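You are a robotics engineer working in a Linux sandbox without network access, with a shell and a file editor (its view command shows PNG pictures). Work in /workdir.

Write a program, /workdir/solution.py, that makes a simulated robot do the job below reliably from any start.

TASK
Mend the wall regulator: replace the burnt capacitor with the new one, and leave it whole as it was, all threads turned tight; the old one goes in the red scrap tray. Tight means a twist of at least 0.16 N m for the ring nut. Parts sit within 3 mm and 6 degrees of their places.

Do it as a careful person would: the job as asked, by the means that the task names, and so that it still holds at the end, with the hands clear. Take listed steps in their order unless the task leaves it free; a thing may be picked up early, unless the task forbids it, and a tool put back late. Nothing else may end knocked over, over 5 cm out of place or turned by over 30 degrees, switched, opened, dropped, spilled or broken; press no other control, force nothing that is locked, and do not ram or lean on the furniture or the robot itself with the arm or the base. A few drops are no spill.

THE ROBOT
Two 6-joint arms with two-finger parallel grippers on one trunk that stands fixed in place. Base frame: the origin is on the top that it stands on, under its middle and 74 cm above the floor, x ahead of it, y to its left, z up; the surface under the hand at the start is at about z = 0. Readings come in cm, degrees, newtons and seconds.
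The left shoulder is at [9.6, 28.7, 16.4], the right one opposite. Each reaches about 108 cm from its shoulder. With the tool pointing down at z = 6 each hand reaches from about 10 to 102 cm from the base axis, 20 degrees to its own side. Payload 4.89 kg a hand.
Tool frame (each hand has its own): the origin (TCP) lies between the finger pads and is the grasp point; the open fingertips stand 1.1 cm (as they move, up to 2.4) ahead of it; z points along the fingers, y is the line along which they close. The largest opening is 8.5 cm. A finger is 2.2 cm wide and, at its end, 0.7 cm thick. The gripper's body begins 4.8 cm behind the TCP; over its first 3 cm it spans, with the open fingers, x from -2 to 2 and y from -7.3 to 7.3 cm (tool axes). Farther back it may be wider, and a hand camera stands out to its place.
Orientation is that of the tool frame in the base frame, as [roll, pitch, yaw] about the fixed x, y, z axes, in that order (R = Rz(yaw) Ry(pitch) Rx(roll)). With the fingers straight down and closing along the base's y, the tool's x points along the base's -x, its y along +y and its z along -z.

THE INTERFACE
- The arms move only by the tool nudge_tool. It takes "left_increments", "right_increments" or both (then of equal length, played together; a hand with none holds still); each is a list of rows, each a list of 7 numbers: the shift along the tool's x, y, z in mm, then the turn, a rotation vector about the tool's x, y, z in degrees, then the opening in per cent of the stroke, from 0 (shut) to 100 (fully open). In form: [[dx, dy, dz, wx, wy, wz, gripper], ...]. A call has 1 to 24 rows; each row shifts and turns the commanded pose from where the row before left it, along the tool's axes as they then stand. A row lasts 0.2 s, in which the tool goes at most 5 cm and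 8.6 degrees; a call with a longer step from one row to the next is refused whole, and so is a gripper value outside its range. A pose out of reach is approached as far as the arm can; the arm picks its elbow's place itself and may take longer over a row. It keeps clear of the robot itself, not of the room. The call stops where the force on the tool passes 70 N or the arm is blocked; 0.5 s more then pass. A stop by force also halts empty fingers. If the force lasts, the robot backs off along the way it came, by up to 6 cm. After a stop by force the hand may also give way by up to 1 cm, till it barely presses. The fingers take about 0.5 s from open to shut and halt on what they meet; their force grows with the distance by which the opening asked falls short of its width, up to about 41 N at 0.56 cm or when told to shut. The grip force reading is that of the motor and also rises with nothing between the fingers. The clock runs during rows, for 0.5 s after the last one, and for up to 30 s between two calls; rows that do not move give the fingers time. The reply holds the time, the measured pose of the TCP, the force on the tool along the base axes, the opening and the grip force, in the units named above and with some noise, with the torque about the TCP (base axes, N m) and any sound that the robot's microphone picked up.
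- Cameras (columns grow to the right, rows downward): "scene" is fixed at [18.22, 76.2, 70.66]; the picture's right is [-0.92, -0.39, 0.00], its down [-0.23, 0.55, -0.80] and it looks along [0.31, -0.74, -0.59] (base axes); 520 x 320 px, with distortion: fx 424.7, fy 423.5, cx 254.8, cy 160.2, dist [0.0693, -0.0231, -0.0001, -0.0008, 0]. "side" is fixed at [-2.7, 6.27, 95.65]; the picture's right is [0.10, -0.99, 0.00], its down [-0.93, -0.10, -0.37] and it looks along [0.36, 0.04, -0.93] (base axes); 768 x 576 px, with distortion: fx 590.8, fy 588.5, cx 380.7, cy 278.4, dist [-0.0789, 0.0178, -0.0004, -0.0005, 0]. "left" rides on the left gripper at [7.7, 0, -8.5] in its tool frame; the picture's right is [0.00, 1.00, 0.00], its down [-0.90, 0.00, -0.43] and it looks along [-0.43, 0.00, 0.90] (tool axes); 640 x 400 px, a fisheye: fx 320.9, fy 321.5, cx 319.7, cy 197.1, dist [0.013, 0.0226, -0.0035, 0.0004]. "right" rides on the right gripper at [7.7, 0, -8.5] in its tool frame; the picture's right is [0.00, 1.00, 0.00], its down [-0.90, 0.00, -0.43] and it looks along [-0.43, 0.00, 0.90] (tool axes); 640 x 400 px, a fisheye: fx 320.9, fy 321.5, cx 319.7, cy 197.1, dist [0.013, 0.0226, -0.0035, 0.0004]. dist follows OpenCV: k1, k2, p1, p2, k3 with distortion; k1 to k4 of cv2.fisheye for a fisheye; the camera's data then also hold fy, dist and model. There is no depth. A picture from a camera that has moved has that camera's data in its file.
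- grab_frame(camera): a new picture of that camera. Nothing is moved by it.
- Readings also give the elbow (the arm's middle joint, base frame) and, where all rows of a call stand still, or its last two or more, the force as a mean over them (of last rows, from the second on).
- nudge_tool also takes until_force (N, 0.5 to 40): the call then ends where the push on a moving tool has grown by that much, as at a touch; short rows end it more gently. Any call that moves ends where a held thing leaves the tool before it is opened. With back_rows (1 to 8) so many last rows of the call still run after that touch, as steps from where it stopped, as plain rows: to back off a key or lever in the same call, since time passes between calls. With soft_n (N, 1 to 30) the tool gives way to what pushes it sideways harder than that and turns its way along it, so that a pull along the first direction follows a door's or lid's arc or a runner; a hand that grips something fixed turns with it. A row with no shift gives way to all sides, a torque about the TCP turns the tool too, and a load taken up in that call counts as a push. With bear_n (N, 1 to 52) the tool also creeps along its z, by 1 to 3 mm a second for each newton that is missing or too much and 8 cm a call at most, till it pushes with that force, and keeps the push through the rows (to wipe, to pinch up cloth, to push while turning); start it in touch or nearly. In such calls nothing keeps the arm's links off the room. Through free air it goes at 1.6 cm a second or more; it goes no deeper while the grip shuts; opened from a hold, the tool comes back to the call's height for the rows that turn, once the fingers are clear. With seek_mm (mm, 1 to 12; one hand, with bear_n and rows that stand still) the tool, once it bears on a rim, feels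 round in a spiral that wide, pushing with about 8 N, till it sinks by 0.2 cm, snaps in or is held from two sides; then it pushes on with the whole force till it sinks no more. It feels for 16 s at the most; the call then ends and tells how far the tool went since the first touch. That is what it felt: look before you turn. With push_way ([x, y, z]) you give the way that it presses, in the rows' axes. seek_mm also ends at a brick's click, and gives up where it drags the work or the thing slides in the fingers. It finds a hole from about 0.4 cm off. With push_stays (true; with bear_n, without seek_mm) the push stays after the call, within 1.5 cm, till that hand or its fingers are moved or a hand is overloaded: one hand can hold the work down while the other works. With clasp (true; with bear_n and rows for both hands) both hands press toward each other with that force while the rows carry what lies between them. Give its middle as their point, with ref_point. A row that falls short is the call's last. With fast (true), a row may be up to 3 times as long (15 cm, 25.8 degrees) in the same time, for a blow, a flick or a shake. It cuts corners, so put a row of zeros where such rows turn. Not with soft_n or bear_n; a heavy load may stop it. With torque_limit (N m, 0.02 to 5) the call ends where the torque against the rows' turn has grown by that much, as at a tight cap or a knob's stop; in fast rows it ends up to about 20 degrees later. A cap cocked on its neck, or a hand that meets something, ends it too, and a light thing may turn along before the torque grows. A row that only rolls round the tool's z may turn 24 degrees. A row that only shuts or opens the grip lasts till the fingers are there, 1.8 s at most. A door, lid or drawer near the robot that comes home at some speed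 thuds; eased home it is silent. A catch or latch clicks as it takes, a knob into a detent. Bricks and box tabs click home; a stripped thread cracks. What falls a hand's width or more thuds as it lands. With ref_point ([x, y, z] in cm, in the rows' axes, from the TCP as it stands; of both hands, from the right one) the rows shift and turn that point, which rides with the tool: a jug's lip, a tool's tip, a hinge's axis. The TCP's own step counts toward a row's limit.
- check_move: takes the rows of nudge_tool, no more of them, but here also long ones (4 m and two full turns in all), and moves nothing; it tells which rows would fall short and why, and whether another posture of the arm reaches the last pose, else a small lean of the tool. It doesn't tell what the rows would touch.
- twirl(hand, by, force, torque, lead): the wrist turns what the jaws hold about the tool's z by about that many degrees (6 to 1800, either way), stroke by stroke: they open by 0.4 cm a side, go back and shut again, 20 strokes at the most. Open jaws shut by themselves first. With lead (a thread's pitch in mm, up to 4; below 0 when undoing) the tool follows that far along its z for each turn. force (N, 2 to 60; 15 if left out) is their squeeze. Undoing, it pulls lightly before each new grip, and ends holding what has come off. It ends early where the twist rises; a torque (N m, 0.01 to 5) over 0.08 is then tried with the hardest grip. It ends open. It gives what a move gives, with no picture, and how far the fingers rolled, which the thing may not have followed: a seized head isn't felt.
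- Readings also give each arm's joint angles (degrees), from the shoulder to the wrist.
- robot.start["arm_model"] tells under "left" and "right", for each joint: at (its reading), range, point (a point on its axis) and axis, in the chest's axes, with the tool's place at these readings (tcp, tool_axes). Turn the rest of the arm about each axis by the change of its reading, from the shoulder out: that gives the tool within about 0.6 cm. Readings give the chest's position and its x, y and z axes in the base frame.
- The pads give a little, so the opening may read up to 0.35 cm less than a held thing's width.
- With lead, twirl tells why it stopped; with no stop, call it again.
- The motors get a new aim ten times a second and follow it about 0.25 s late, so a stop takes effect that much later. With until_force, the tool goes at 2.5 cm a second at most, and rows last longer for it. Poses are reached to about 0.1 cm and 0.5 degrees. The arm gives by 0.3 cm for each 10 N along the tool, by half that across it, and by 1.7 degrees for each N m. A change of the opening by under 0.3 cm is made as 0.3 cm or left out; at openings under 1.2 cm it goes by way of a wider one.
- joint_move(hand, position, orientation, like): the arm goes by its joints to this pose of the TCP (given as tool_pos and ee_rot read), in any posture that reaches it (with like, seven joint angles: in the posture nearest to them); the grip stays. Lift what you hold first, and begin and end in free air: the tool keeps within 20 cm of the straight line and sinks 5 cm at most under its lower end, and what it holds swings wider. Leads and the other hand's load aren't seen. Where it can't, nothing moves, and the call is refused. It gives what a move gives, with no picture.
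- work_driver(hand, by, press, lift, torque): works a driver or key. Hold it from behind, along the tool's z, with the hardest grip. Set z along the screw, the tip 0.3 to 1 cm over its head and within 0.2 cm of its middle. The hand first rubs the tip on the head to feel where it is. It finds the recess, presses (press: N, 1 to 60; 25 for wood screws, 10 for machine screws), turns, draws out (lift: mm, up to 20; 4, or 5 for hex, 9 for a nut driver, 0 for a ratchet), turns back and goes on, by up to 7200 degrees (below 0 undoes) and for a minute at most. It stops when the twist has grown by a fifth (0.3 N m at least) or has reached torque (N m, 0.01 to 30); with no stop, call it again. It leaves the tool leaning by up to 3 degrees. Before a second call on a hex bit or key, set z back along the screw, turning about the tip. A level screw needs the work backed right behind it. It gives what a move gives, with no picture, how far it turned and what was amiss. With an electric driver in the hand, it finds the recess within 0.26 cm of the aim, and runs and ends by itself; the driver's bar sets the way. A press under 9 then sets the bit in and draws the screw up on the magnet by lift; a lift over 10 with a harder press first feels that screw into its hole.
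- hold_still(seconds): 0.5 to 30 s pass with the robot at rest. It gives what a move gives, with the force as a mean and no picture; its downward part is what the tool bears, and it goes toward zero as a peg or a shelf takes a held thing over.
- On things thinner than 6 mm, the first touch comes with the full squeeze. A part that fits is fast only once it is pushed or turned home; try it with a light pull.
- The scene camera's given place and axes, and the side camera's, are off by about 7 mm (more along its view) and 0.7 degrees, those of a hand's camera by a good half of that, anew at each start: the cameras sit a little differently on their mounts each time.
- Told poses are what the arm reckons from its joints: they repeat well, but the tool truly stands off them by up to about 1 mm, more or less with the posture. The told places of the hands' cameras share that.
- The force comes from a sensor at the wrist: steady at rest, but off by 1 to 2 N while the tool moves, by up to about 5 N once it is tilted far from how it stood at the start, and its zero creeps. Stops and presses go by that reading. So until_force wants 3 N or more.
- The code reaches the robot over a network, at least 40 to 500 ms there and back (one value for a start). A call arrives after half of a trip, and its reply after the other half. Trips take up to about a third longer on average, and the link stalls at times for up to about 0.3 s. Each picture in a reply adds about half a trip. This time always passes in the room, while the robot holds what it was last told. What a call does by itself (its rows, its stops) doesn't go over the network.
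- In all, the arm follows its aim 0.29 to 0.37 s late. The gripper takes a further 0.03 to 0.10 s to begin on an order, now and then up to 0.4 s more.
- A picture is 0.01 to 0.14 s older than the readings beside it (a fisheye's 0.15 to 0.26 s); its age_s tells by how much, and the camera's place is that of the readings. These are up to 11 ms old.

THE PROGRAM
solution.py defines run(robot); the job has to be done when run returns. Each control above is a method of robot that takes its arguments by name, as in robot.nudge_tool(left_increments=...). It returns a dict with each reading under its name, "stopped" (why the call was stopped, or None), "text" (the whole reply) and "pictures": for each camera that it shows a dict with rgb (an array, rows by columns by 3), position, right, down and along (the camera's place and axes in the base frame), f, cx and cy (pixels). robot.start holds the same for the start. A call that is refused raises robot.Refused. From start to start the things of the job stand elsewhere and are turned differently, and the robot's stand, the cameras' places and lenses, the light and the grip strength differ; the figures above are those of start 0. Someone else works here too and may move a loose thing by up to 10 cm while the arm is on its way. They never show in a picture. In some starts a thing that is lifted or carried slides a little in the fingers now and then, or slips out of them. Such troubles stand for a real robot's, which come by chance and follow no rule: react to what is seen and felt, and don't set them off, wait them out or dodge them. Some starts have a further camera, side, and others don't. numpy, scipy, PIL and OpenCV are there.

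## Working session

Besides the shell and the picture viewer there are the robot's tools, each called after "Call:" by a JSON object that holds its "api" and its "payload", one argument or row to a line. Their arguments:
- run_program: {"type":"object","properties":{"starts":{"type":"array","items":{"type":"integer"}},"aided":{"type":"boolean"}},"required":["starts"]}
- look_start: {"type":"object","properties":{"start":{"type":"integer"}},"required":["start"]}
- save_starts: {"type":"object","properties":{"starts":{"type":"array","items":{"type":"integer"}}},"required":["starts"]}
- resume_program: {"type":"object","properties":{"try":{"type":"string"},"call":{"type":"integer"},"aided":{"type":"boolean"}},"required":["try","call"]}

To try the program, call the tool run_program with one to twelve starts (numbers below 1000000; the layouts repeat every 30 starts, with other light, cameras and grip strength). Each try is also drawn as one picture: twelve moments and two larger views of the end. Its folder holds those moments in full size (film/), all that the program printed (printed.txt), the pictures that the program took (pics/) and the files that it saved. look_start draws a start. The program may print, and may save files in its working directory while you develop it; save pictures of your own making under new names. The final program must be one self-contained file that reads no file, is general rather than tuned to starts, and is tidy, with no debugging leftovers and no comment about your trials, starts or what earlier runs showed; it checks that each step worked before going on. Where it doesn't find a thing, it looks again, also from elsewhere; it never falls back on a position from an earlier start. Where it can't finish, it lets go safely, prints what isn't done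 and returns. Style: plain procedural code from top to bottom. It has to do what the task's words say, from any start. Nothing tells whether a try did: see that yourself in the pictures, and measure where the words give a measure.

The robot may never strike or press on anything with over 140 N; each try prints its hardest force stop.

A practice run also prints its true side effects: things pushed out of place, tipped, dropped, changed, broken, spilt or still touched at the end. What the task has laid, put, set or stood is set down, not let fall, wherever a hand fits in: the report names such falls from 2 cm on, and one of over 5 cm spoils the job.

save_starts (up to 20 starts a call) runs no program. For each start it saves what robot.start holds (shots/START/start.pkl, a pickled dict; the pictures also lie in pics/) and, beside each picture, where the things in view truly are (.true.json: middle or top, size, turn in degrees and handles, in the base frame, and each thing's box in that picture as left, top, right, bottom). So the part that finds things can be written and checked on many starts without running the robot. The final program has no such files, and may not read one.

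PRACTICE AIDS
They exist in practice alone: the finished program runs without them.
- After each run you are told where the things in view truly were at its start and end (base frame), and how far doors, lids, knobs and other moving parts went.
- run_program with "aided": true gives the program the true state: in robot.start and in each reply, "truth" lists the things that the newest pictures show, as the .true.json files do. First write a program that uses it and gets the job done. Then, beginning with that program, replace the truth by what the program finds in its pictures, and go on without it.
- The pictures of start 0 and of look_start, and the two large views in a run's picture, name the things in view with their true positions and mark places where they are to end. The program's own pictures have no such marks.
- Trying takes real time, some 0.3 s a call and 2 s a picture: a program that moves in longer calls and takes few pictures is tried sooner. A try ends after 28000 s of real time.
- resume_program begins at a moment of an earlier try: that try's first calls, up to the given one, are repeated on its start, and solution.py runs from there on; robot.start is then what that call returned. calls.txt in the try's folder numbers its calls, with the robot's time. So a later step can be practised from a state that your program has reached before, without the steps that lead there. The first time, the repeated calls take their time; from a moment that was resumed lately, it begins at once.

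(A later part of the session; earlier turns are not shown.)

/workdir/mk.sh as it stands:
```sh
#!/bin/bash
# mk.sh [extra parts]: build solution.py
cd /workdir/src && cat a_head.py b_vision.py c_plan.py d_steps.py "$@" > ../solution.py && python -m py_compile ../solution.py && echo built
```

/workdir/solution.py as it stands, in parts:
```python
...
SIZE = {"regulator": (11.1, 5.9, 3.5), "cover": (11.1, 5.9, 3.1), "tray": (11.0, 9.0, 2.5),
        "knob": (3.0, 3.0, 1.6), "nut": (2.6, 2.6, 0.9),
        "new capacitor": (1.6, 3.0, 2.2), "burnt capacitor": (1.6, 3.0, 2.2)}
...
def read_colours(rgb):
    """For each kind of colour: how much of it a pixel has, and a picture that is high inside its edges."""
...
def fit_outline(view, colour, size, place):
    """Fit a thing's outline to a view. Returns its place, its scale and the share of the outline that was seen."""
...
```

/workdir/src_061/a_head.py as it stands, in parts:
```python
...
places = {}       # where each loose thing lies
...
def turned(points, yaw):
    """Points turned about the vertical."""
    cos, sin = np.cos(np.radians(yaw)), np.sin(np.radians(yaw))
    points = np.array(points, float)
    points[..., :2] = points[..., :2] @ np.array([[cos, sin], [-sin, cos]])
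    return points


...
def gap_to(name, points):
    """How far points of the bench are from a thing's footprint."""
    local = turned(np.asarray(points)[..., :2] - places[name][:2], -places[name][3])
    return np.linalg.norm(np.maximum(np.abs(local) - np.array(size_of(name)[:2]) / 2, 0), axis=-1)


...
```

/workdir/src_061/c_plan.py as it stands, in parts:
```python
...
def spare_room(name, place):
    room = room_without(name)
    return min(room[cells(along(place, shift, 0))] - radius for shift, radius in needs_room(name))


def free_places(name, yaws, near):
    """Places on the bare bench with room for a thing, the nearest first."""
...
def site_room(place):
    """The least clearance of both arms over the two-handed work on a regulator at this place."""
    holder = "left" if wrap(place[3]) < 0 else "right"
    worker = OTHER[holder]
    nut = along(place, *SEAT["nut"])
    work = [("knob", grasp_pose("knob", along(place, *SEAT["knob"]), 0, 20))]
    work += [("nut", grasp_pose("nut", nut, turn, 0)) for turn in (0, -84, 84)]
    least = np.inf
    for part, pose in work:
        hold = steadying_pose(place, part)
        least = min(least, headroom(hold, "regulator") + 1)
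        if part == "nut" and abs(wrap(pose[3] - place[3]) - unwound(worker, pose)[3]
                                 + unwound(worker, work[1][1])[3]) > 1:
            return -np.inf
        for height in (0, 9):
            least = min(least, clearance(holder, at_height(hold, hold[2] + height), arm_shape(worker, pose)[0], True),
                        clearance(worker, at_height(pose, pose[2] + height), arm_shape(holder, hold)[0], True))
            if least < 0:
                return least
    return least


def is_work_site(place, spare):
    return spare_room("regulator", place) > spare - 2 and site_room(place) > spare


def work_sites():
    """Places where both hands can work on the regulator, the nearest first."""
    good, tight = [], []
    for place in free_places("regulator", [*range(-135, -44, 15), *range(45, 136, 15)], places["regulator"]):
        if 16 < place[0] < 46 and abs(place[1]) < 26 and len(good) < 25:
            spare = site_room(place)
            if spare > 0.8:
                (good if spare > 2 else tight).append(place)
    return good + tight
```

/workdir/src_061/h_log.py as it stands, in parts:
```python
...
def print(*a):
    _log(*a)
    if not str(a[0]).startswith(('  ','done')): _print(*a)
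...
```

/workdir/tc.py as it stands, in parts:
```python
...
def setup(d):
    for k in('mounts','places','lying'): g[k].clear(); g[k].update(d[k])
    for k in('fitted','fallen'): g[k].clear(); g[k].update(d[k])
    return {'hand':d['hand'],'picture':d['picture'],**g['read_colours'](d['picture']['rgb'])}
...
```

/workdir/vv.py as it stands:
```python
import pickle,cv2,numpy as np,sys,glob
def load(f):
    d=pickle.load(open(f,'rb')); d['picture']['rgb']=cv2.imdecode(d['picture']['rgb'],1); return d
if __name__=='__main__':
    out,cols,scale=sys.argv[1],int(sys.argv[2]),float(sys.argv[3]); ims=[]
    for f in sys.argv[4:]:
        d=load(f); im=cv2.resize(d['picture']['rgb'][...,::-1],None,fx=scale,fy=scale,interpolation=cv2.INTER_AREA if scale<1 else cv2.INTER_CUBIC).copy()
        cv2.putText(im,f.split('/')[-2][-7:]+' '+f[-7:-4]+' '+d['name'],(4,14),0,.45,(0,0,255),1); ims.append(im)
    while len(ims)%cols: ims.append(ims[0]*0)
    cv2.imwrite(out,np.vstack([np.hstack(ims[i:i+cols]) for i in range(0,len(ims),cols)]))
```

```bash
cd /workdir && cut -c1-200 runs/062_start243/log.txt | sed "s/\['head pan.*//" | head -120; grep twirl runs/062_start243/log.txt | cut -c1-190
```

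```text
   goal [ 27.55785429 -18.21376459   7.05       218.83737314   0.        ] [ 27.55       -18.18         9.12       218.6005236   -0.30000046]
      t565 l feel_down<tighten_nut<attempt n12 [27.56, -18.22, 7.27, 219.1, 0.2] F [0.3, -0.1, 1.3] Tz 0.06 w 2.59 51.7 STOP stopped in row 12 (left hand): the force on the tool changed by as much as 
      t566 l tighten_nut<attempt<attempt n3 [27.56, -18.22, 7.26, 219.1, 0.2] F [-0.8, 2.3, 9.6] Tz 0.04 w 2.59 52.3  
      t568 l wind<tighten_nut<attempt n7 [27.54, -18.18, 6.82, 51.1, -0.3] F [-0.3, -0.2, 0.0] Tz 0.05 w 2.59 51.8  
      t572 l regrip_nut<tighten_nut<attempt n10 [27.57, -18.21, 6.97, 218.7, 0.3] F [0.7, -0.5, 0.6] Tz 0.01 w 0.59 49.9  
tighten the ring nut: the fingers lost the nut
      t573 l set_jaws<let_go<free_hands n1 [27.57, -18.22, 6.97, 218.7, 0.3] F [0.4, -0.1, 0.1] Tz 0.04 w 2.19 0.0  
      t575 l glide<let_go<free_hands n2 [27.58, -18.24, 10.46, 218.7, 0.3] F [0.4, 0.3, 0.1] Tz 0.03 w 2.19 0.2  
      t578 l glide<rest<let_go n15 [46.09, 28.46, 45.94, 180.0, -0.2] F [0.0, -0.5, 0.3] Tz 0.04 w 2.19 0.1  
      t580 r set_jaws<let_go<free_hands n1 [31.61, -22.35, 2.55, 314.66, 37.9] F [0.4, -1.1, -1.3] Tz 0.03 w 7.45 0.0  
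      t582 r glide<let_go<free_hands n4 [31.48, -22.41, 10.24, 314.76, 37.8] F [0.4, 0.0, -0.7] Tz 0.07 w 7.45 0.1  
      t586 r glide<rest<make_way_for n19 [45.96, -28.77, 45.77, 180.1, -0.1] F [-0.7, 0.4, -0.5] Tz -0.03 w 7.45 0.0  
      t592 l glide<view_from<look n24 [30.92, -21.57, 10.32, 134.9, -0.3] F [0.0, 0.2, 0.7] Tz 0.04 w 8.53 0.1  
   view 1 regulator [29.14, -19.77, 0.0, 134.76]  
      t598 l glide<rest<make_way_for n22 [46.11, 28.44, 46.06, 179.8, -0.2] F [-0.1, -0.6, -0.1] Tz 0.03 w 8.53 0.1  
      t603 r glide<travel<close_on n19 [31.65, -22.37, 10.45, 314.46, 38.0] F [0.2, -1.2, -0.6] Tz -0.02 w 7.45 0.1  
      t607 r feel_down<close_on<steady n8 [31.67, -22.37, 2.62, 314.46, 38.0] F [0.2, -0.7, 0.2] Tz 0.05 w 7.45 0.0  
      t609 r set_jaws<pinch<close_on n1 [31.68, -22.37, 2.64, 314.52, 37.9] F [0.4, -0.3, 0.4] Tz 0.08 w 5.89 51.1  
      t610 r steady<steady_for_nut<tighten_nut n3 [31.7, -22.38, 2.63, 314.52, 38.0] F [-2.0, 0.2, 11.6] Tz 0.04 w 5.89 51.2  
      t616 l glide<view_from<look n23 [31.1, -21.55, 10.34, 134.8, -0.0] F [0.3, -0.2, 0.7] Tz 0.03 w 8.53 0.1  
   view 2 regulator [29.15, -19.76, 0.0, 134.86]  
      t620 l glide<travel<close_on n12 [27.75, -18.25, 10.44, 218.9, 0.1] F [0.3, -0.5, 0.2] Tz 0.01 w 3.83 0.2  
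      t622 l feel_down<close_on<resume_nut n5 [27.74, -18.26, 6.06, 218.8, 0.1] F [0.3, 0.0, 0.5] Tz 0.03 w 3.83 0.1  
      t624 l set_jaws<pinch<close_on n1 [27.73, -18.25, 6.09, 218.8, 0.1] F [-0.3, 0.1, 1.1] Tz 0.03 w 2.51 51.6  
      t626 l glide<lift_nut_off<resume_nut n10 [27.83, -18.3, 7.57, 218.8, 0.1] F [0.0, -0.1, -0.1] Tz 0.02 w 2.51 51.6  
      t629 l glide<carry<set_down n2 [27.93, -18.33, 9.12, 218.8, 0.1] F [-0.5, -0.4, 0.1] Tz 0.02 w 2.51 51.5  
      t636 l glide<carry<set_down n28 [15.43, 5.37, 3.56, 218.8, 0.1] F [-0.2, -0.5, 0.3] Tz 0.04 w 2.51 51.7  
      t638 l feel_down<set_down<park n9 [15.51, 5.45, 2.6, 218.8, 0.1] F [0.0, -0.3, 1.6] Tz 0.04 w 2.51 51.5 STOP stopped in row 9 (left hand): the force on the tool changed by as much as was asked; 
      t640 l set_jaws<let_go<set_down n1 [15.5, 5.45, 2.59, 218.8, 0.1] F [0.0, -0.3, 1.2] Tz 0.04 w 4.13 0.1  
      t642 l glide<let_go<set_down n4 [15.5, 5.45, 10.56, 218.8, -0.1] F [0.2, -0.2, 0.2] Tz 0.02 w 4.13 0.1  
      t645 l glide<view_from<look n10 [17.88, 4.83, 10.48, 165.1, -0.3] F [0.0, -0.4, 0.4] Tz 0.05 w 8.48 0.0  
   view 3 nut [15.36, 5.44, 0.0, 134.8]  
      t647 l glide<travel<close_on n2 [15.38, 5.44, 10.52, 165.1, -0.2] F [0.3, -0.4, 0.4] Tz 0.04 w 4.59 0.0  
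      t651 l feel_down<close_on<take n8 [15.35, 5.4, 2.67, 164.6, 0.1] F [0.1, -0.2, 0.6] Tz 0.04 w 4.59 0.1  
      t652 l set_jaws<pinch<close_on n1 [15.34, 5.41, 2.68, 164.6, 0.1] F [0.1, -0.2, 0.6] Tz 0.02 w 2.57 51.7  
      t654 l glide<carry<insert n1 [15.36, 5.42, 3.56, 164.6, 0.1] F [0.0, 0.2, 0.0] Tz 0.02 w 2.57 51.7  
      t659 l glide<carry<insert n20 [27.54, -18.19, 9.16, 218.4, -0.0] F [0.0, 0.2, -0.3] Tz 0.03 w 2.57 52.1  
      t662 l feel_down<insert<start_nut n12 [27.6, -18.26, 6.77, 218.9, 0.0] F [0.3, 0.2, 0.4] Tz 0.04 w 2.57 51.9  
      t664 l glide<carry<set_down n2 [27.59, -18.27, 9.14, 218.9, 0.0] F [-0.5, -0.2, 0.2] Tz 0.01 w 2.57 51.9  
      t672 l glide<carry<set_down n28 [15.48, 5.48, 3.5, 218.9, -0.1] F [0.2, -0.3, 0.1] Tz 0.04 w 2.51 51.8  
      t674 l feel_down<set_down<park n8 [15.51, 5.47, 2.66, 218.9, 0.0] F [0.5, 0.1, 2.0] Tz 0.03 w 2.51 51.9 STOP stopped in row 8 (left hand): the force on the tool changed by as much as was asked; 
      t675 l set_jaws<let_go<set_down n1 [15.51, 5.47, 2.65, 218.9, 0.0] F [0.3, 0.0, 1.0] Tz 0.03 w 4.13 0.1  
      t677 l glide<let_go<set_down n4 [15.5, 5.5, 10.53, 218.9, -0.1] F [-0.1, 0.3, 0.5] Tz 0.01 w 4.13 0.0  
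      t680 l glide<rest<let_go n13 [45.91, 28.88, 45.96, 180.1, -0.1] F [-0.1, -0.2, 0.6] Tz 0.02 w 4.13 0.1  
      t682 r set_jaws<let_go<start_nut n1 [31.64, -22.35, 2.44, 314.46, 37.9] F [0.2, -1.9, -0.5] Tz -0.03 w 7.45 0.0  
      t684 r glide<let_go<start_nut n4 [31.6, -22.31, 10.25, 314.46, 37.9] F [0.1, -0.6, -1.1] Tz 0.02 w 7.45 0.1  
      t688 r glide<travel<close_on n15 [15.7, 6.65, 10.41, 255.25, -54.9] F [-1.8, 0.5, 0.2] Tz 0.16 w 4.16 0.0  
      t692 r feel_down<close_on<roll_over n8 [15.74, 6.76, 2.39, 255.18, -55.0] F [-1.9, 0.4, 0.9] Tz 0.15 w 4.16 0.1  
      t693 r set_jaws<pinch<close_on n1 [15.74, 6.76, 2.4, 255.18, -55.0] F [-1.9, 0.5, 1.2] Tz 0.15 w 2.57 51.3  
      t697 r glide<roll_over<start_nut n13 [14.87, 3.48, 3.45, 254.94, 35.1] F [0.5, 0.1, -0.6] Tz 0.07 w 2.57 51.3  
      t699 r feel_down<roll_over<start_nut n6 [14.89, 3.54, 2.62, 255.0, 35.1] F [0.7, -0.9, 0.0] Tz 0.11 w 2.57 52.4 STOP stopped in row 6 (right hand): the force on the tool changed by as much as wa
      t700 r set_jaws<roll_over<start_nut n1 [14.89, 3.54, 2.62, 255.0, 35.1] F [0.9, -1.2, -0.5] Tz 0.12 w 3.75 0.1  
      t704 r glide<roll_over<start_nut n13 [15.98, 7.22, 2.79, 254.82, -55.0] F [-2.0, 0.6, 1.3] Tz 0.17 w 3.75 0.1  
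      t704 r feel_down<roll_over<start_nut n1 [16.02, 7.23, 2.47, 254.74, -55.0] F [-2.2, 1.0, 0.7] Tz 0.22 w 3.75 0.1  
      t706 r set_jaws<pinch<roll_over n1 [16.02, 7.23, 2.47, 254.82, -55.0] F [-1.7, 1.1, 1.2] Tz 0.19 w 2.59 51.8  
      t709 r glide<roll_over<start_nut n13 [15.22, 4.29, 3.92, 254.96, 35.1] F [1.2, -0.8, -0.8] Tz 0.16 w 2.59 52.0  
      t712 r feel_down<roll_over<start_nut n6 [15.21, 4.3, 2.58, 254.96, 35.1] F [0.8, -1.0, 0.6] Tz 0.13 w 2.57 52.4 STOP stopped in row 6 (right hand): the force on the tool changed by as much as wa
      t713 r set_jaws<roll_over<start_nut n1 [15.21, 4.3, 2.58, 254.96, 35.1] F [0.7, -0.6, 0.2] Tz 0.12 w 3.83 0.1  
      t714 r glide<let_go<roll_over n4 [15.25, 4.32, 10.51, 254.96, 35.1] F [0.7, -0.8, -0.8] Tz 0.1 w 3.83 0.1  
tighten the ring nut: the thread does not take the nut
      t718 r glide<rest<make_way_for n14 [45.79, -28.57, 46.1, 180.1, -0.0] F [-0.6, -0.2, -0.3] Tz 0.01 w 3.83 0.1  
      t722 l glide<view_from<look n15 [18.0, 5.61, 10.48, 180.1, -0.0] F [-0.2, 0.0, 0.8] Tz 0.02 w 8.53 0.0  
   view 4 nut [15.41, 5.54, 0.0, -105.1]  
      t726 l glide<view_from<look n10 [30.98, -21.44, 10.58, 135.1, -0.1] F [-0.2, 0.1, 0.4] Tz 0.02 w 8.53 0.0  
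   view 5 regulator [29.17, -19.74, 0.0, 134.7]  
      t732 l glide<rest<make_way_for n22 [45.89, 28.72, 45.9, 179.9, -0.1] F [-0.1, 0.0, 0.6] Tz 0.02 w 8.53 0.0  
      t737 r glide<travel<close_on n19 [31.69, -22.35, 10.56, 314.52, 38.0] F [0.9, -1.2, 0.2] Tz 0.06 w 7.53 0.1  
      t741 r feel_down<close_on<steady n8 [31.7, -22.35, 2.75, 314.48, 38.0] F [0.9, -1.3, -0.3] Tz 0.03 w 7.53 0.0  
      t743 r set_jaws<pinch<close_on n1 [31.7, -22.36, 2.78, 314.48, 38.0] F [0.2, -1.0, 0.5] Tz 0.01 w 5.89 51.4  
      t744 r steady<steady_for_nut<tighten_nut n3 [31.72, -22.36, 2.78, 314.48, 38.0] F [-2.1, -0.9, 12.1] Tz 0.0 w 5.89 51.5  
      t750 l glide<view_from<look n23 [31.06, -21.42, 10.46, 134.9, 0.2] F [0.2, 0.1, 0.7] Tz 0.05 w 8.53 0.0  
   view 6 regulator [29.17, -19.71, 0.0, 134.71]  
      t754 l glide<view_from<look n10 [16.1, 3.25, 10.49, 104.9, -0.0] F [0.1, -0.3, 0.6] Tz 0.02 w 8.53 0.0  
   view 7 nut [15.42, 5.51, 0.0, -105.1]  
      t756 l glide<travel<close_on n2 [15.49, 5.6, 10.48, 104.9, 0.0] F [-0.2, -0.4, 1.0] Tz 0.01 w 4.59 0.0  
      t760 l feel_down<close_on<take n8 [15.49, 5.59, 2.67, 104.9, -0.1] F [0.0, -0.1, 0.9] Tz 0.04 w 4.59 0.0  
      t762 l set_jaws<pinch<close_on n1 [15.49, 5.59, 2.65, 104.9, -0.1] F [0.2, 0.1, 0.5] Tz 0.05 w 2.51 52.3  
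      t763 l glide<carry<insert n1 [15.49, 5.59, 3.49, 104.9, -0.1] F [0.1, 0.0, -0.2] Tz 0.02 w 2.51 51.3  
      t768 l glide<carry<insert n20 [27.56, -18.17, 9.14, 218.3, -0.1] F [-0.5, -0.1, 0.4] Tz 0.03 w 2.51 50.9  
      t771 l feel_down<insert<start_nut n12 [27.61, -18.16, 7.16, 218.8, -0.1] F [-0.2, -0.6, 0.5] Tz 0.03 w 2.51 51.9 STOP stopped in row 12 (left hand): the force on the tool changed by as much as w
      t774 l wind<tighten_nut<tighten_nut n7 [27.62, -18.16, 7.15, 50.9, 0.2] F [0.1, -0.1, 0.3] Tz 0.04 w 2.51 51.5  
      t778 l regrip_nut<tighten_nut<tighten_nut n10 [27.62, -18.19, 7.06, 218.6, 0.1] F [0.5, -0.8, 0.7] Tz 0.03 w 2.59 51.6  
      t780 l wind<tighten_nut<tighten_nut n7 [27.65, -18.17, 6.99, 50.8, 0.1] F [1.1, -0.9, 0.8] Tz 0.06 w 2.59 51.6  
      t784 l regrip_nut<tighten_nut<tighten_nut n10 [27.64, -18.18, 7.0, 218.6, 0.1] F [0.4, -0.8, 0.8] Tz 0.03 w 2.57 51.4  
      t786 l wind<tighten_nut<tighten_nut n7 [27.63, -18.15, 6.92, 50.4, 0.1] F [0.1, 0.0, 1.8] Tz 0.06 w 2.57 52.0  
      t790 l regrip_nut<tighten_nut<tighten_nut n11 [27.61, -18.16, 6.92, 218.8, 0.1] F [-0.2, -0.4, 1.1] Tz 0.03 w 2.57 51.5  
      t792 l wind<tighten_nut<tighten_nut n7 [27.65, -18.15, 6.86, 50.7, 0.1] F [1.0, -0.6, 0.7] Tz 0.06 w 2.57 52.3  
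      t796 l regrip_nut<tighten_nut<tighten_nut n11 [27.64, -18.16, 6.86, 218.7, 0.1] F [0.7, -0.6, 1.3] Tz 0.05 w 2.59 51.5  
      t798 l wind<tighten_nut<tighten_nut n7 [27.67, -18.16, 6.8, 50.7, 0.2] F [-0.1, 0.2, 3.4] Tz 0.06 w 2.59 52.1  
      t802 l regrip_nut<tighten_nut<tighten_nut n11 [27.66, -18.17, 6.76, 218.8, 0.2] F [0.9, -0.6, 1.0] Tz 0.03 w 2.51 51.7  
      t805 l wind<tighten_nut<tighten_nut n7 [27.67, -18.18, 6.68, 50.7, 0.1] F [0.3, 0.1, 0.7] Tz 0.06 w 2.51 51.6  
      t809 l regrip_nut<tighten_nut<tighten_nut n11 [27.66, -18.2, 6.7, 218.5, 0.2] F [0.2, 0.1, 1.0] Tz 0.05 w 2.59 51.6  
      t811 l wind<tighten_nut<tighten_nut n7 [27.68, -18.18, 6.63, 50.6, 0.2] F [0.0, 0.1, 0.7] Tz 0.06 w 2.59 52.2  
      t815 l regrip_nut<tighten_nut<tighten_nut n11 [27.66, -18.19, 6.63, 218.7, 0.1] F [0.3, -0.5, 0.8] Tz 0.05 w 2.57 52.1  
      t818 l wind<tighten_nut<tighten_nut n7 [27.68, -18.18, 6.58, 50.8, 0.1] F [0.2, 0.2, 0.5] Tz 0.08 w 2.57 51.8  
      t821 l regrip_nut<tighten_nut<tighten_nut n10 [27.67, -18.19, 6.59, 218.8, 0.2] F [0.0, -0.2, 0.8] Tz 0.03 w 2.57 52.1  
      t824 l wind<tighten_nut<tighten_nut n7 [27.69, -18.18, 6.49, 51.0, 0.2] F [0.0, -0.1, 0.7] Tz 0.06 w 2.57 51.8  
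      t827 l regrip_nut<tighten_nut<tighten_nut n10 [27.68, -18.19, 6.51, 218.3, 0.2] F [0.3, 0.7, 1.3] Tz 0.05 w 2.59 52.6  
      t830 l wind<tighten_nut<tighten_nut n7 [27.68, -18.18, 6.44, 50.2, 0.0] F [-0.1, 0.4, 3.8] Tz 0.07 w 2.59 51.4  
      t834 l regrip_nut<tighten_nut<tighten_nut n11 [27.64, -18.18, 6.43, 218.9, 0.1] F [0.2, -0.2, 0.8] Tz 0.05 w 2.51 51.2  
      t836 l wind<tighten_nut<tighten_nut n7 [27.66, -18.15, 6.37, 51.2, 0.1] F [0.7, -0.1, 0.6] Tz 0.08 w 2.51 52.0  
      t840 l regrip_nut<tighten_nut<tighten_nut n10 [27.64, -18.15, 6.36, 218.4, -0.0] F [0.3, -0.8, 1.1] Tz 0.04 w 2.59 51.5  
      t842 l regrip_nut<tighten_nut<tighten_nut n4 [27.63, -18.15, 6.38, 218.9, -0.0] F [-0.1, -0.3, 1.0] Tz 0.04 w 2.59 51.9  
      t851 l twirl rolled 168.0 raised 0.06 [27.65, -18.15, 6.31, 50.8, 0.1] F [0.0, 0.3, 0.3] Tz 0.05 w 3.83 0.0  ['fingers rolled: 168.0', 'strokes: 2']
      t852 r set_jaws<steady<tighten_nut n1 [31.68, -22.27, 2.46, 314.42, 37.8] F [0.9, -1.2, -0.6] Tz 0.06 w 7.24 0.0  
      t853 r feel_down<steady<tighten_nut n1 [31.69, -22.28, 2.72, 314.89, 38.0] F [0.6, -0.6, 0.0] Tz 0.04 w 7.24 0.0  
      t855 r set_jaws<pinch<steady n1 [31.7, -22.28, 2.75, 314.89, 38.0] F [0.4, -0.8, 0.3] Tz 0.0 w 5.89 51.1  
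      t856 r steady<tighten_nut<tighten_nut n3 [31.71, -22.29, 2.75, 314.89, 38.0] F [-1.0, -0.4, 7.9] Tz 0.03 w 5.89 51.6  
      t860 l regrip_nut<tighten_nut<tighten_nut n10 [27.66, -18.15, 6.21, 218.8, 0.1] F [0.2, -0.5, 0.6] Tz 0.03 w 2.57 51.5  
      t869 l twirl rolled 168.0 raised -0.01 [27.67, -18.14, 6.13, 50.7, 0.1] F [-0.2, -0.1, 0.7] Tz 0.06 w 3.83 0.1  ['fingers rolled: 168.0', 'strokes: 2']
      t870 r set_jaws<steady<tighten_nut n1 [31.74, -22.29, 2.51, 314.95, 38.0] F [1.4, -1.1, -0.1] Tz 0.08 w 7.24 0.0  
      t871 r feel_down<steady<tighten_nut n1 [31.73, -22.29, 2.44, 314.92, 37.9] F [1.0, -0.9, 0.0] Tz 0.06 w 7.24 0.0  
      t873 r set_jaws<pinch<steady n1 [31.71, -22.29, 2.48, 314.96, 38.1] F [0.3, -0.9, 0.5] Tz 0.03 w 5.89 51.1  
      t874 r steady<tighten_nut<tighten_nut n3 [31.71, -22.3, 2.47, 314.9, 38.1] F [-0.5, -1.1, 6.8] Tz -0.01 w 5.89 50.8  
      t878 l regrip_nut<tighten_nut<tighten_nut n11 [27.67, -18.16, 6.15, 218.7, 0.1] F [0.3, -1.0, 0.5] Tz 0.07 w 2.57 51.6  
      t895 l twirl rolled 119.0 raised -0.06 [27.71, -18.19, 6.08, 130.4, 0.3] F [-0.1, -0.1, 0.6] Tz 0.05 w 3.83 0.0 STOP the twist at the wrist rose to the torque asked for ['fingers rolled: 119.0',
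      t896 r set_jaws<steady<tighten_nut n1 [31.72, -22.32, 2.24, 314.91, 37.8] F [0.7, -0.7, 0.0] Tz 0.06 w 7.29 0.1  
      t897 r feel_down<steady<tighten_nut n1 [31.74, -22.27, 2.47, 314.41, 37.8] F [1.0, -1.6, 0.1] Tz 0.01 w 7.29 0.0  
      t899 r set_jaws<pinch<steady n1 [31.69, -22.26, 2.49, 314.41, 37.8] F [-0.2, -0.3, 0.7] Tz 0.06 w 5.89 51.5  
      t901 r steady<tighten_nut<tighten_nut n3 [31.7, -22.26, 2.49, 314.41, 37.8] F [-1.2, -0.1, 8.4] Tz 0.07 w 5.89 51.6  
      t851 l twirl rolled 168.0 raised 0.06 [27.65, -18.15, 6.31, 50.8, 0.1] F [0.0, 0.3, 0.3] Tz 0.05 w 3.83 0.0  ['fingers rolled: 168.0', 'strokes: 2']
      t869 l twirl rolled 168.0 raised -0.01 [27.67, -18.14, 6.13, 50.7, 0.1] F [-0.2, -0.1, 0.7] Tz 0.06 w 3.83 0.1  ['fingers rolled: 168.0', 'strokes: 2']
      t895 l twirl rolled 119.0 raised -0.06 [27.71, -18.19, 6.08, 130.4, 0.3] F [-0.1, -0.1, 0.6] Tz 0.05 w 3.83 0.0 STOP the twist at the wrist rose to the torque asked for ['fingers rolle
      t918 l twirl rolled 22.0 raised -0.07 [27.64, -18.14, 6.14, 176.7, 0.3] F [0.2, 0.1, 0.4] Tz 0.03 w 3.81 0.1 STOP the twist at the wrist rose to the torque asked for ['fingers rolled: 
      t940 l twirl rolled 17.0 raised -0.08 [27.59, -18.14, 6.2, 198.7, 0.1] F [-0.1, 0.2, 0.6] Tz 0.04 w 3.92 0.1 STOP the twist at the wrist rose to the torque asked for ['fingers rolled: 
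      t961 l twirl rolled 0.0 raised -0.08 [27.66, -18.2, 6.22, 218.3, -0.3] F [0.4, 0.0, 0.4] Tz 0.05 w 3.83 0.1 STOP the twist at the wrist rose to the torque asked for ['fingers rolled: 0
```

View /workdir/runs/061_start249/film.png

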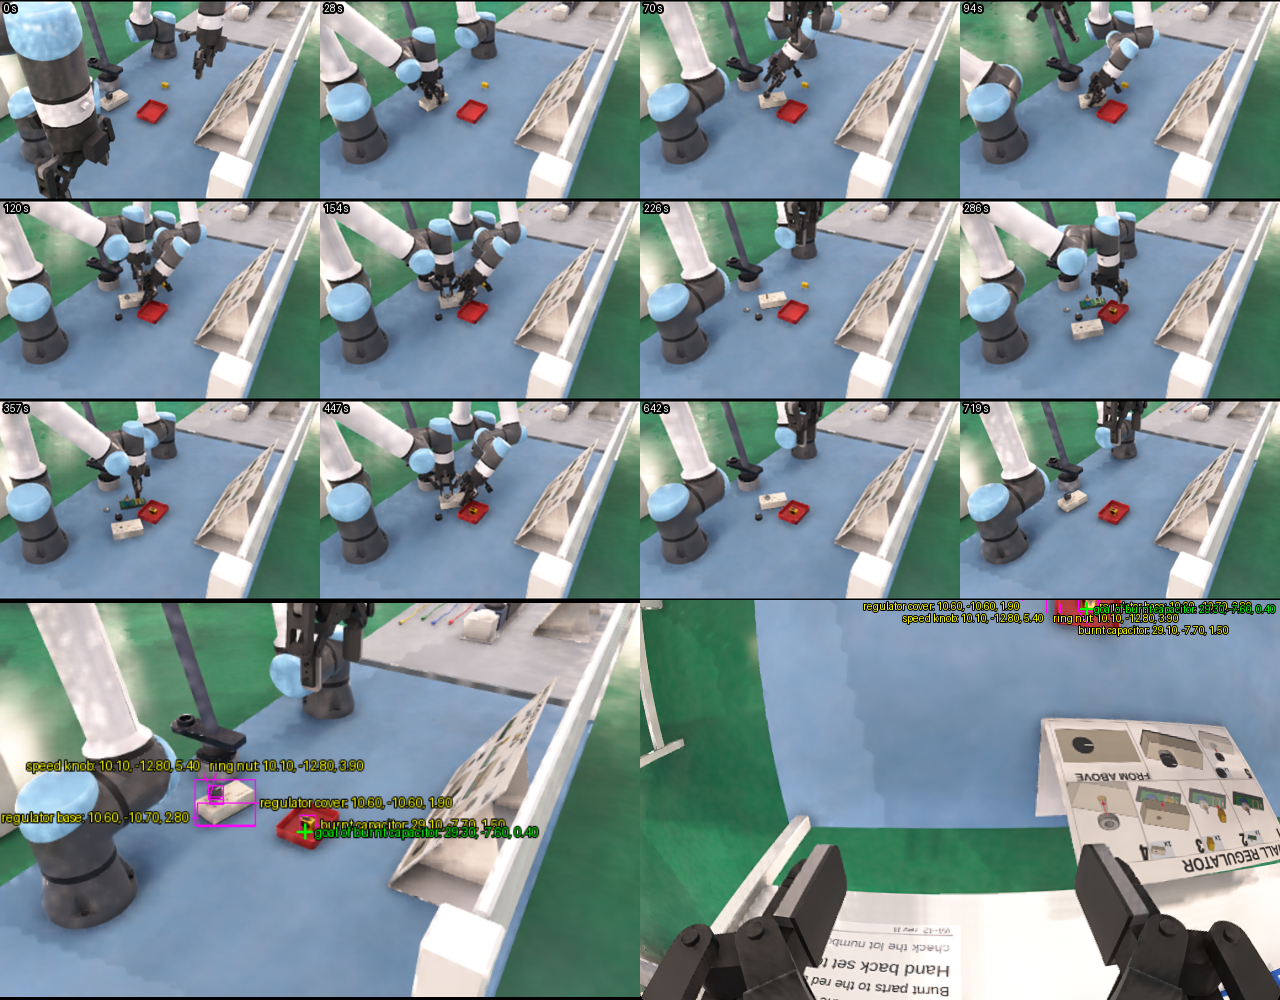

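```bash
cd /workdir && ./mk.sh && cat > traypos.py <<'E'
# traypos.py RUN x y yaw: tray place in each saved hand picture
import json,sys,glob,numpy as np
from PIL import Image
import solution as S
for f in sorted(glob.glob(f'runs/{sys.argv[1]}/pics/*.png')):
    n=f.split('/')[-1][:-4]
    if n.split('_')[1] not in('left','right') or n[:3]=='000': continue
    p=json.load(open(f[:-3]+'json')); p['rgb']=np.array(Image.open(f).convert('RGB'))
    for k in('position','right','down','along'): p[k]=np.array(p[k])
    v={'hand':n.split('_')[1],'picture':p,**S.read_colours(p['rgb'])}
    x,y,yaw=map(float,sys.argv[2:5])
    pl,sc,sup=S.fit_outline(v,'red',S.SIZE['tray'],np.array([x,y,0,yaw]))
    print(n,np.round(p['position'],1),np.round(pl,1) if sup>0.3 else '',round(sup,2))
E
python traypos.py 061_start249 28.8 -7.5 -89
```

```text
built
006_left [27.7 20.  46. ] [ 29.1  -8.3   0.  -89. ] 1.0
011_right [ 27.7 -10.   45.9] [ 27.9  -7.7   0.  -88.9] 1.0
016_right [ 10.6 -14.2  18.9] [ 29.2  -8.1   0.  -89. ] 0.89
032_right [ 13.4 -10.2  19. ] [ 29.8  -8.1   0.  -89.6] 0.63
036_right [14.3 -2.4 19. ] [ 29.7  -7.2   0.  -90. ] 0.64
039_right [12.1 -6.6 25.5] [ 29.2  -7.7   0.  -89.8] 0.67
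043_right [ 17.3 -11.8  22.5] [ 29.5  -8.3   0.  -90.6] 0.7
046_right [21.6 -9.5 18.9] [ 29.6  -7.7   0.  -89.6] 0.38
050_right [14.  -9.8 19. ] [ 29.7  -8.1   0.  -89.5] 0.62
082_right [14.  -9.8 19. ] [ 28.8  -8.1   0.  -89.6] 0.61
134_right [14.  -9.9 18.9] [ 29.1  -8.1   0.  -89.8] 0.78
148_right [ 25.5 -12.1  19. ] [ 28.5  -8.1   0.  -89.9] 1.0
152_right [ 14.1 -10.   19. ] [ 29.1  -8.1   0.  -89.9] 0.86
169_right [28.9 -2.6 19. ] [ 28.8  -7.    0.  -89.9] 1.0
172_right [ 14.2 -10.   19. ] [ 29.1  -8.1   0.  -89.9] 0.88
176_right [18.7 11.7 19. ] [ 28.8  -8.6   0.  -88.1] 0.53
186_right [ 14.2 -10.1  19. ] [ 29.1  -8.1   0.  -89.9] 0.87
190_right [18.1 12.1 18.9] [ 28.9  -8.6   0.  -87.8] 0.51
193_right [24.1  6.7 28.5]  0.0
197_right [23.  -1.7 19. ]  0.26
220_right [ 14.1 -10.1  18.9] [ 29.1  -8.1   0.  -89.9] 0.88
223_right [ 14.1 -10.1  19. ] [ 29.1  -8.1   0.  -89.9] 0.87
227_right [ 22.4 -25.3  18.9] [ 28.6  -7.4   0.  -89.9] 0.7
247_right [ 14.1 -10.1  19. ] [ 29.1  -8.1   0.  -89.7] 0.76
256_right [ 14.1 -10.1  19. ] [ 29.2  -8.1   0.  -89.9] 0.64
260_right [  7.4 -19.3  19. ] [ 29.4  -7.6   0.  -89.4] 0.51
337_right [ 14.1 -10.2  19. ] [ 29.5  -8.2   0.  -90.1] 0.76
341_right [ 17.2 -22.2  19. ] [ 29.6  -7.8   0.  -89.8] 0.66
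357_right [ 14.4 -10.1  19. ] [ 29.4  -8.2   0.  -90. ] 0.72
365_right [ 14.6 -10.4  19. ] [ 29.4  -8.2   0.  -90. ] 0.73
369_right [ 14.5 -10.2  19. ] [ 29.4  -8.2   0.  -90. ] 0.73
382_right [  9.4 -15.9  19. ] [ 30.2  -8.    0.  -89.7] 0.88
387_right [ 27.7 -12.9  19. ] [ 29.1  -8.3   0.  -90.1] 1.0
```

```bash
cd /workdir && cat dry.py
```

```text
import sys,pickle,time,io,contextlib,numpy as np,traceback,glob,cv2
from scipy.spatial.transform import Rotation
from lay import things
from vv import load
SRC=''.join(open('src/'+f).read() for f in ('a_head.py','b_vision.py','c_plan.py','d_steps.py'))
NAMES={"regulator":"regulator base","cover":"regulator cover","tray":"red scrap tray","knob":"speed knob","nut":"ring nut","new capacitor":"new capacitor","burnt capacitor":"burnt capacitor"}
def tplace(t):
    if 'top' in t: return np.array([*t['top'][:2],0,t['yaw']],float)
    return np.array([*t['centre'][:2],t['foot_top_z'][0],t['yaw']],float)
class Fake:
    class Refused(Exception): pass
    def __init__(s,n,g):
        s.start=pickle.load(open(f'shots/{n}/start.pkl','rb')); s.r={k:v for k,v in s.start.items() if k!='pictures'}; s.g=g; s.t=0; s.n=0; s.least=9; s.where=''
    def check_move(s,**k): return {'text':'every row is in reach'}
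    def twirl(s,hand,**k):
        s.r=dict(s.r,stopped='the twist at the wrist rose to the torque asked for'); s.r['fingers rolled']=3; s.r[hand+'_gripper_width']=3.4; s.t+=15; return s.r
    def nudge_tool(s,**k):
        h='left' if 'left_increments' in k else 'right'; rows=k[h+'_increments']; assert 1<=len(rows)<=24
        p=np.array(s.r[h+'_tool_pos'],float); R=Rotation.from_euler('xyz',s.r[h+'_ee_rot'],degrees=True).as_matrix()
        f=sys._getframe(1); names=[]; loc={}
        while f: names.append(f.f_code.co_name); loc.setdefault(f.f_code.co_name,f.f_locals); f=f.f_back
        g=s.g; r=dict(s.r); r['stopped']=None; r['text']=''; s.r=r
        for w in rows:
            assert np.linalg.norm(w[:3])<=50 and (np.linalg.norm(w[3:6])<=8.6 or (abs(w[5])<=24 and np.hypot(w[3],w[4])<1e-6)),w
            assert 0<=w[6]<=100
            p=p+R@np.array(w[:3])/10; R=R@Rotation.from_rotvec(w[3:6],degrees=True).as_matrix(); s.t+=max(.2,np.linalg.norm(w[:3])/25 if 'until_force' in k else 0)
            r[h+'_tool_pos']=p.tolist(); r[h+'_ee_rot']=Rotation.from_matrix(R).as_euler('xyz',degrees=True).tolist(); g['job']['reading']=r
            o=g['OTHER'][h]; c=g['clearance'](h,g['pose_of'](h),g['arm_shape'](o,g['pose_of'](o))[0],True)
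            if c<s.least and s.t>12: s.least=c; s.where=(h,names[1:5],g['pose_of'](h).round())
        s.t+=.9
        if rows[-1][6]>0: r[h+'_gripper_width']=rows[-1][6]*.0853
        elif 'pinch' in loc: r[h+'_gripper_width']=loc['pinch']['width']
        elif 'close_on' in loc: r[h+'_gripper_width']=loc['close_on']['width']
        elif 'steady' in loc: r[h+'_gripper_width']=5.9
        elif 'roll_over' in loc and 'width' in loc['roll_over'] and 'bring' not in loc: r[h+'_gripper_width']=loc['roll_over']['width']
        elif 'regrip_nut' in loc: r[h+'_gripper_width']=2.6
        elif 'press_home' in loc: r[h+'_gripper_width']=0
        if 'feel_down' in loc and names[2] in('set_down','insert','press_home'):
            r['stopped']='touch'; r[h+'_tool_pos'][2]=loc[names[2]]['goal'][2]
        if 'wind' in loc and 'tighten_nut' in loc and g['job']['nut raised']<.08: r['stopped']='torque'
        if 'bear_n' in k: r['text']='heard: snap'
        return r
def setup(n):
    g={}; exec(SRC,g); T=things(n); rob=Fake(n,g)
    vs=[load(f) for f in sorted(glob.glob(glob.glob(f'runs/02[789]_start{n+30}')[0]+'/view*.pkl'))]
    vs=[{"hand":d['hand'],"picture":d['picture'],**g['read_colours'](d['picture']['rgb'])} for d in vs]
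    mb=g['map_bench']; g['map_bench']=lambda v:mb(vs)
    def take_view(h): rob.n+=1; rob.t+=.5; return {'hand':h}
    def notice(view,name):
        if name not in g['places']: g['places'][name]=tplace(T[NAMES[name]])
        return True
    g.update(take_view=take_view,notice=notice,knob_skew=lambda v:0,fit_outline=lambda v,c,s,p:(p,1,1),fit_mount=lambda v:g['mounts'].__setitem__(v[0]['hand'],np.zeros(6)))
    return g,rob
def one(n):
    g,rob=setup(n); log=[]
    lo=g['lift_off']; sd=g['set_down']
    def lift_off(h,name,grasp): log.append(f"{h[0]}:{name[:3]}"+(f"{grasp}" if grasp[1] and name!='knob' else '')); lo(h,name,grasp)
    def set_down(h,place): log.append('>'+str(np.round(place[[0,1,3]]).astype(int).tolist()).replace(' ','')); sd(h,place)
    g['lift_off']=lift_off; g['set_down']=set_down
    t=time.time(); buf=io.StringIO()
    with contextlib.redirect_stdout(buf): g['run'](rob)
    bad=[l for l in buf.getvalue().split('\n') if l and not l.startswith('done')]
    print(n,f'cpu {time.time()-t:.0f} sim {rob.t:.0f} pics {rob.n} least {rob.least:.1f}',rob.where if rob.least<-.3 else '',' '.join(log).replace(', ',',').replace(' >','>') if V else len(log),bad[:3] or '',flush=True)
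V='-v' in sys.argv
if __name__=='__main__':
  for n in ([int(a) for a in sys.argv[1:] if a!='-v'] or range(30)):
    try: one(n)
    except Exception: print(n); traceback.print_exc(); break
```

```bash
cd /workdir && cat > dry4.py <<'E'
# dry4.py SRC: gap between the steadying hand's open fingers and the other things, per layout
import sys,io,contextlib,time,numpy as np,dry
dry.SRC=''.join(open(sys.argv[1]+'/'+f).read() for f in ('a_head.py','b_vision.py','c_plan.py','d_steps.py'))
for n in range(30):
    g,rob=dry.setup(n); st=g['steady']; worst=[9,''];moves=[]
    def steady(part):
        R=g['places']['regulator']; d=1.2 if part=='knob' else -3.6
        pts=np.array([R[:2]+g['turned']([d+a,s*4.5],R[3]) for a in(-1.2,0,1.6) for s in(1,-1)])
        for o in g['places']:
            if o!='regulator':
                gap=g['gap_to'](o,pts).min()
                if gap<worst[0]: worst[:]=gap,o
        st(part)
    g['steady']=steady; lo=g['lift_off']
    def lift_off(h,name,grasp): moves.append(name); lo(h,name,grasp)
    g['lift_off']=lift_off
    t=time.time(); buf=io.StringIO()
    with contextlib.redirect_stdout(buf): g['run'](rob)
    bad=[l for l in buf.getvalue().split('\n') if l and not l.startswith('done')]
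    print(n,f"cpu {time.time()-t:.0f} gap {worst[0]:.1f} {worst[1][:4]} least {rob.least:.1f} moves {len(moves)} site",np.round(g['job']['site'][[0,1,3]]).astype(int).tolist(),bad[:2] or '',flush=True)
E
rm -rf src_062; cp -r src src_062
python - <<'E'
p='src/c_plan.py'; s=open(p).read()
a=s.index('def is_work_site'); 
s=s[:a]+'''def is_work_site(place, spare):
    return spare_room("regulator", place) > 1.5 * spare - 2 and site_room(place) > spare


def work_sites():
    """Places where both hands can work on the regulator: the roomiest kind first, and in each kind the nearest."""
    roomy, crowded, cramped = [], [], []
    for place in free_places("regulator", [*range(-135, -44, 15), *range(45, 136, 15)], places["regulator"]):
        if 16 < place[0] < 46 and abs(place[1]) < 26 and len(roomy) < 25:
            spare = site_room(place)
            if spare > 2:
                (roomy if spare_room("regulator", place) > 1 else crowded).append(place)
            elif spare > 0.8:
                cramped.append(place)
    return roomy + crowded + cramped
'''
open(p,'w').write(s)
E
(python dry4.py src_062 > /tmp/a.txt 2>&1 &  python dry4.py src > /tmp/b.txt 2>&1; wait); paste /tmp/a.txt /tmp/b.txt | column -t -s $'\t'
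```

```text
bash: column: command not found
```

```bash
paste -d'|' /tmp/a.txt /tmp/b.txt
```

```text
0 cpu 5 gap 7.1 new  least 2.0 moves 8 site [27, 13, -134] |0 cpu 3 gap 7.1 new  least 2.0 moves 8 site [27, 13, -134] 
1 cpu 6 gap 9.0  least 0.5 moves 10 site [17, -2, -105] |1 cpu 7 gap 9.0  least 0.5 moves 10 site [17, -2, -105] 
2 cpu 4 gap 5.4 tray least 1.2 moves 8 site [32, 13, -106] |2 cpu 3 gap 5.4 tray least 1.2 moves 8 site [32, 13, -106] 
3 cpu 14 gap 3.3 tray least 0.4 moves 11 site [20, 8, -120] |3 cpu 20 gap 5.3 tray least -1.1 moves 10 site [29, -20, 135] 
4 cpu 6 gap 3.7 new  least 1.0 moves 10 site [23, 4, 60] |4 cpu 6 gap 3.7 new  least 1.0 moves 10 site [23, 4, 60] 
5 cpu 6 gap 2.4 new  least 1.2 moves 10 site [28, 10, -105] |5 cpu 7 gap 2.4 new  least 1.2 moves 10 site [28, 10, -105] 
6 cpu 8 gap 7.0 new  least 1.3 moves 10 site [20, 8, -120] |6 cpu 6 gap 7.0 new  least 1.3 moves 10 site [20, 8, -120] 
7 cpu 5 gap 5.5 nut least 1.6 moves 10 site [29, 16, -105] |7 cpu 5 gap 5.5 nut least 1.6 moves 10 site [29, 16, -105] 
8 cpu 7 gap 4.3 tray least 0.3 moves 10 site [24, 16, -120] |8 cpu 8 gap 4.3 tray least 0.3 moves 10 site [24, 16, -120] 
9 cpu 7 gap 2.3 tray least 0.9 moves 10 site [17, -5, -90] |9 cpu 9 gap 2.6 tray least 0.6 moves 10 site [17, 1, -135] 
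10 cpu 13 gap 3.9 tray least 0.6 moves 11 site [20, 12, -135] |10 cpu 16 gap 3.9 tray least 0.6 moves 11 site [20, 12, -135] 
11 cpu 4 gap 8.1 tray least 1.6 moves 8 site [37, -10, -89] |11 cpu 3 gap 8.1 tray least 1.6 moves 8 site [37, -10, -89] 
12 cpu 5 gap 4.9 nut least 2.5 moves 10 site [29, 2, -90] |12 cpu 5 gap 6.6 knob least 2.7 moves 10 site [28, 4, -105] 
13 cpu 7 gap 5.7 knob least 0.8 moves 10 site [17, -2, -105] |13 cpu 8 gap 5.7 knob least 0.8 moves 10 site [17, -2, -105] 
14 cpu 10 gap 3.2 new  least 1.4 moves 10 site [28, -4, -105] |14 cpu 9 gap 4.1 new  least 0.2 moves 10 site [23, -4, -90] 
15 cpu 4 gap 6.6 knob least 1.7 moves 10 site [29, 8, -105] |15 cpu 4 gap 6.6 knob least 1.7 moves 10 site [29, 8, -105] 
16 cpu 5 gap 5.6 new  least 2.3 moves 9 site [29, 14, -105] |16 cpu 4 gap 5.6 new  least 2.3 moves 9 site [29, 14, -105] 
17 cpu 6 gap 3.6 tray least 1.0 moves 10 site [17, -2, -105] |17 cpu 7 gap 3.6 tray least 1.0 moves 10 site [17, -2, -105] 
18 cpu 7 gap 6.6 tray least 0.6 moves 10 site [18, 10, -135] |18 cpu 9 gap 6.6 tray least 0.6 moves 10 site [18, 10, -135] 
19 cpu 4 gap 8.2 new  least 0.3 moves 8 site [30, 17, -115] |19 cpu 4 gap 8.2 new  least 0.3 moves 8 site [30, 17, -115] 
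20 cpu 3 gap 5.1 tray least 0.7 moves 8 site [24, 14, -127] |20 cpu 4 gap 5.1 tray least 0.7 moves 8 site [24, 14, -127] 
21 cpu 3 gap 5.1 tray least 2.2 moves 8 site [35, -6, -96] |21 cpu 3 gap 5.1 tray least 2.2 moves 8 site [35, -6, -96] 
22 cpu 4 gap 9.0  least 2.1 moves 8 site [36, 7, -103] |22 cpu 5 gap 9.0  least 2.1 moves 8 site [36, 7, -103] 
23 cpu 7 gap 0.7 tray least -0.1 moves 10 site [29, 2, -120] |23 cpu 8 gap 1.6 tray least -0.1 moves 10 site [29, 1, -120] 
24 cpu 11 gap 9.0  least 0.6 moves 10 site [32, 24, -105] |24 cpu 13 gap 9.0  least 0.6 moves 10 site [32, 24, -105] 
25 cpu 5 gap 9.0  least 1.6 moves 10 site [29, 16, -105] |25 cpu 5 gap 9.0  least 1.6 moves 10 site [29, 16, -105] 
26 cpu 4 gap 3.4 tray least 0.9 moves 10 site [35, -4, -120] |26 cpu 4 gap 3.4 tray least 0.9 moves 10 site [35, -4, -120] 
27 cpu 5 gap 5.2 tray least 0.9 moves 10 site [26, 7, -105] |27 cpu 5 gap 5.2 tray least 0.9 moves 10 site [26, 7, -105] 
28 cpu 3 gap 6.0 tray least 1.8 moves 8 site [22, 12, -131] |28 cpu 3 gap 6.0 tray least 1.8 moves 8 site [22, 12, -131] 
29 cpu 3 gap 6.8 tray least 0.6 moves 8 site [27, -1, -83] |29 cpu 3 gap 6.8 tray least 0.6 moves 8 site [27, -1, -83] 
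```

```bash
cd /workdir && cp src_062/c_plan.py src/c_plan.py && python - <<'E'
p='src/c_plan.py'; s=open(p).read()
s=s.replace('''    least = np.inf
    for part, pose in work:
''','''    fingers = place[:2] + turned(list(product((-4.8, -1, 2.8), (-4.5, 4.5))), place[3])      # the steadying ones
    least = 0.5 + min(gap_to(other, fingers).min() for other in places if other != "regulator")
    for part, pose in work:
''')
open(p,'w').write(s)
E
diff src_062/c_plan.py src/c_plan.py; (python dry4.py src > /tmp/b.txt 2>&1 & python dry.py 3 9 23 -v; wait); paste -d'|' /tmp/a.txt /tmp/b.txt | awk -F'|' '{a=$1;b=$2;gsub(/cpu [0-9]+/,"",a);gsub(/cpu [0-9]+/,"",b); if(a!=b)print}'
```

```text
169c169,170
<     least = np.inf
---
>     fingers = place[:2] + turned(list(product((-4.8, -1, 2.8), (-4.5, 4.5))), place[3])      # the steadying ones
>     least = 0.5 + min(gap_to(other, fingers).min() for other in places if other != "regulator")
3 cpu 20 sim 619 pics 31 least 0.4  r:reg>[20,8,-120] r:kno>[12,-8,195] r:nut>[16,-16,240] r:cov>[34,-11,240] r:bur>[23,-5,-92] l:new(90,-20)>[23,-17,-120] r:new r:cov r:nut r:kno r:reg>[15,11,-159] 
9 cpu 9 sim 567 pics 29 least 0.9  r:reg>[17,-5,-90] r:kno>[18,-17,315] r:nut>[11,-16,270] r:cov>[26,-22,270] r:bur>[28,-8,-89] r:new r:cov r:nut r:kno r:reg>[11,-10,-104] 
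23 cpu 7 sim 575 pics 29 least -0.1  r:reg>[30,2,-120] r:kno>[26,-8,240] r:nut>[20,-4,240] r:cov>[35,-8,240] r:bur>[25,14,-131] r:new r:cov r:nut r:kno r:reg>[23,34,-130] 
23 cpu 7 gap 0.7 tray least -0.1 moves 10 site [29, 2, -120] |23 cpu 6 gap 1.8 tray least -0.1 moves 10 site [30, 2, -120] 
```

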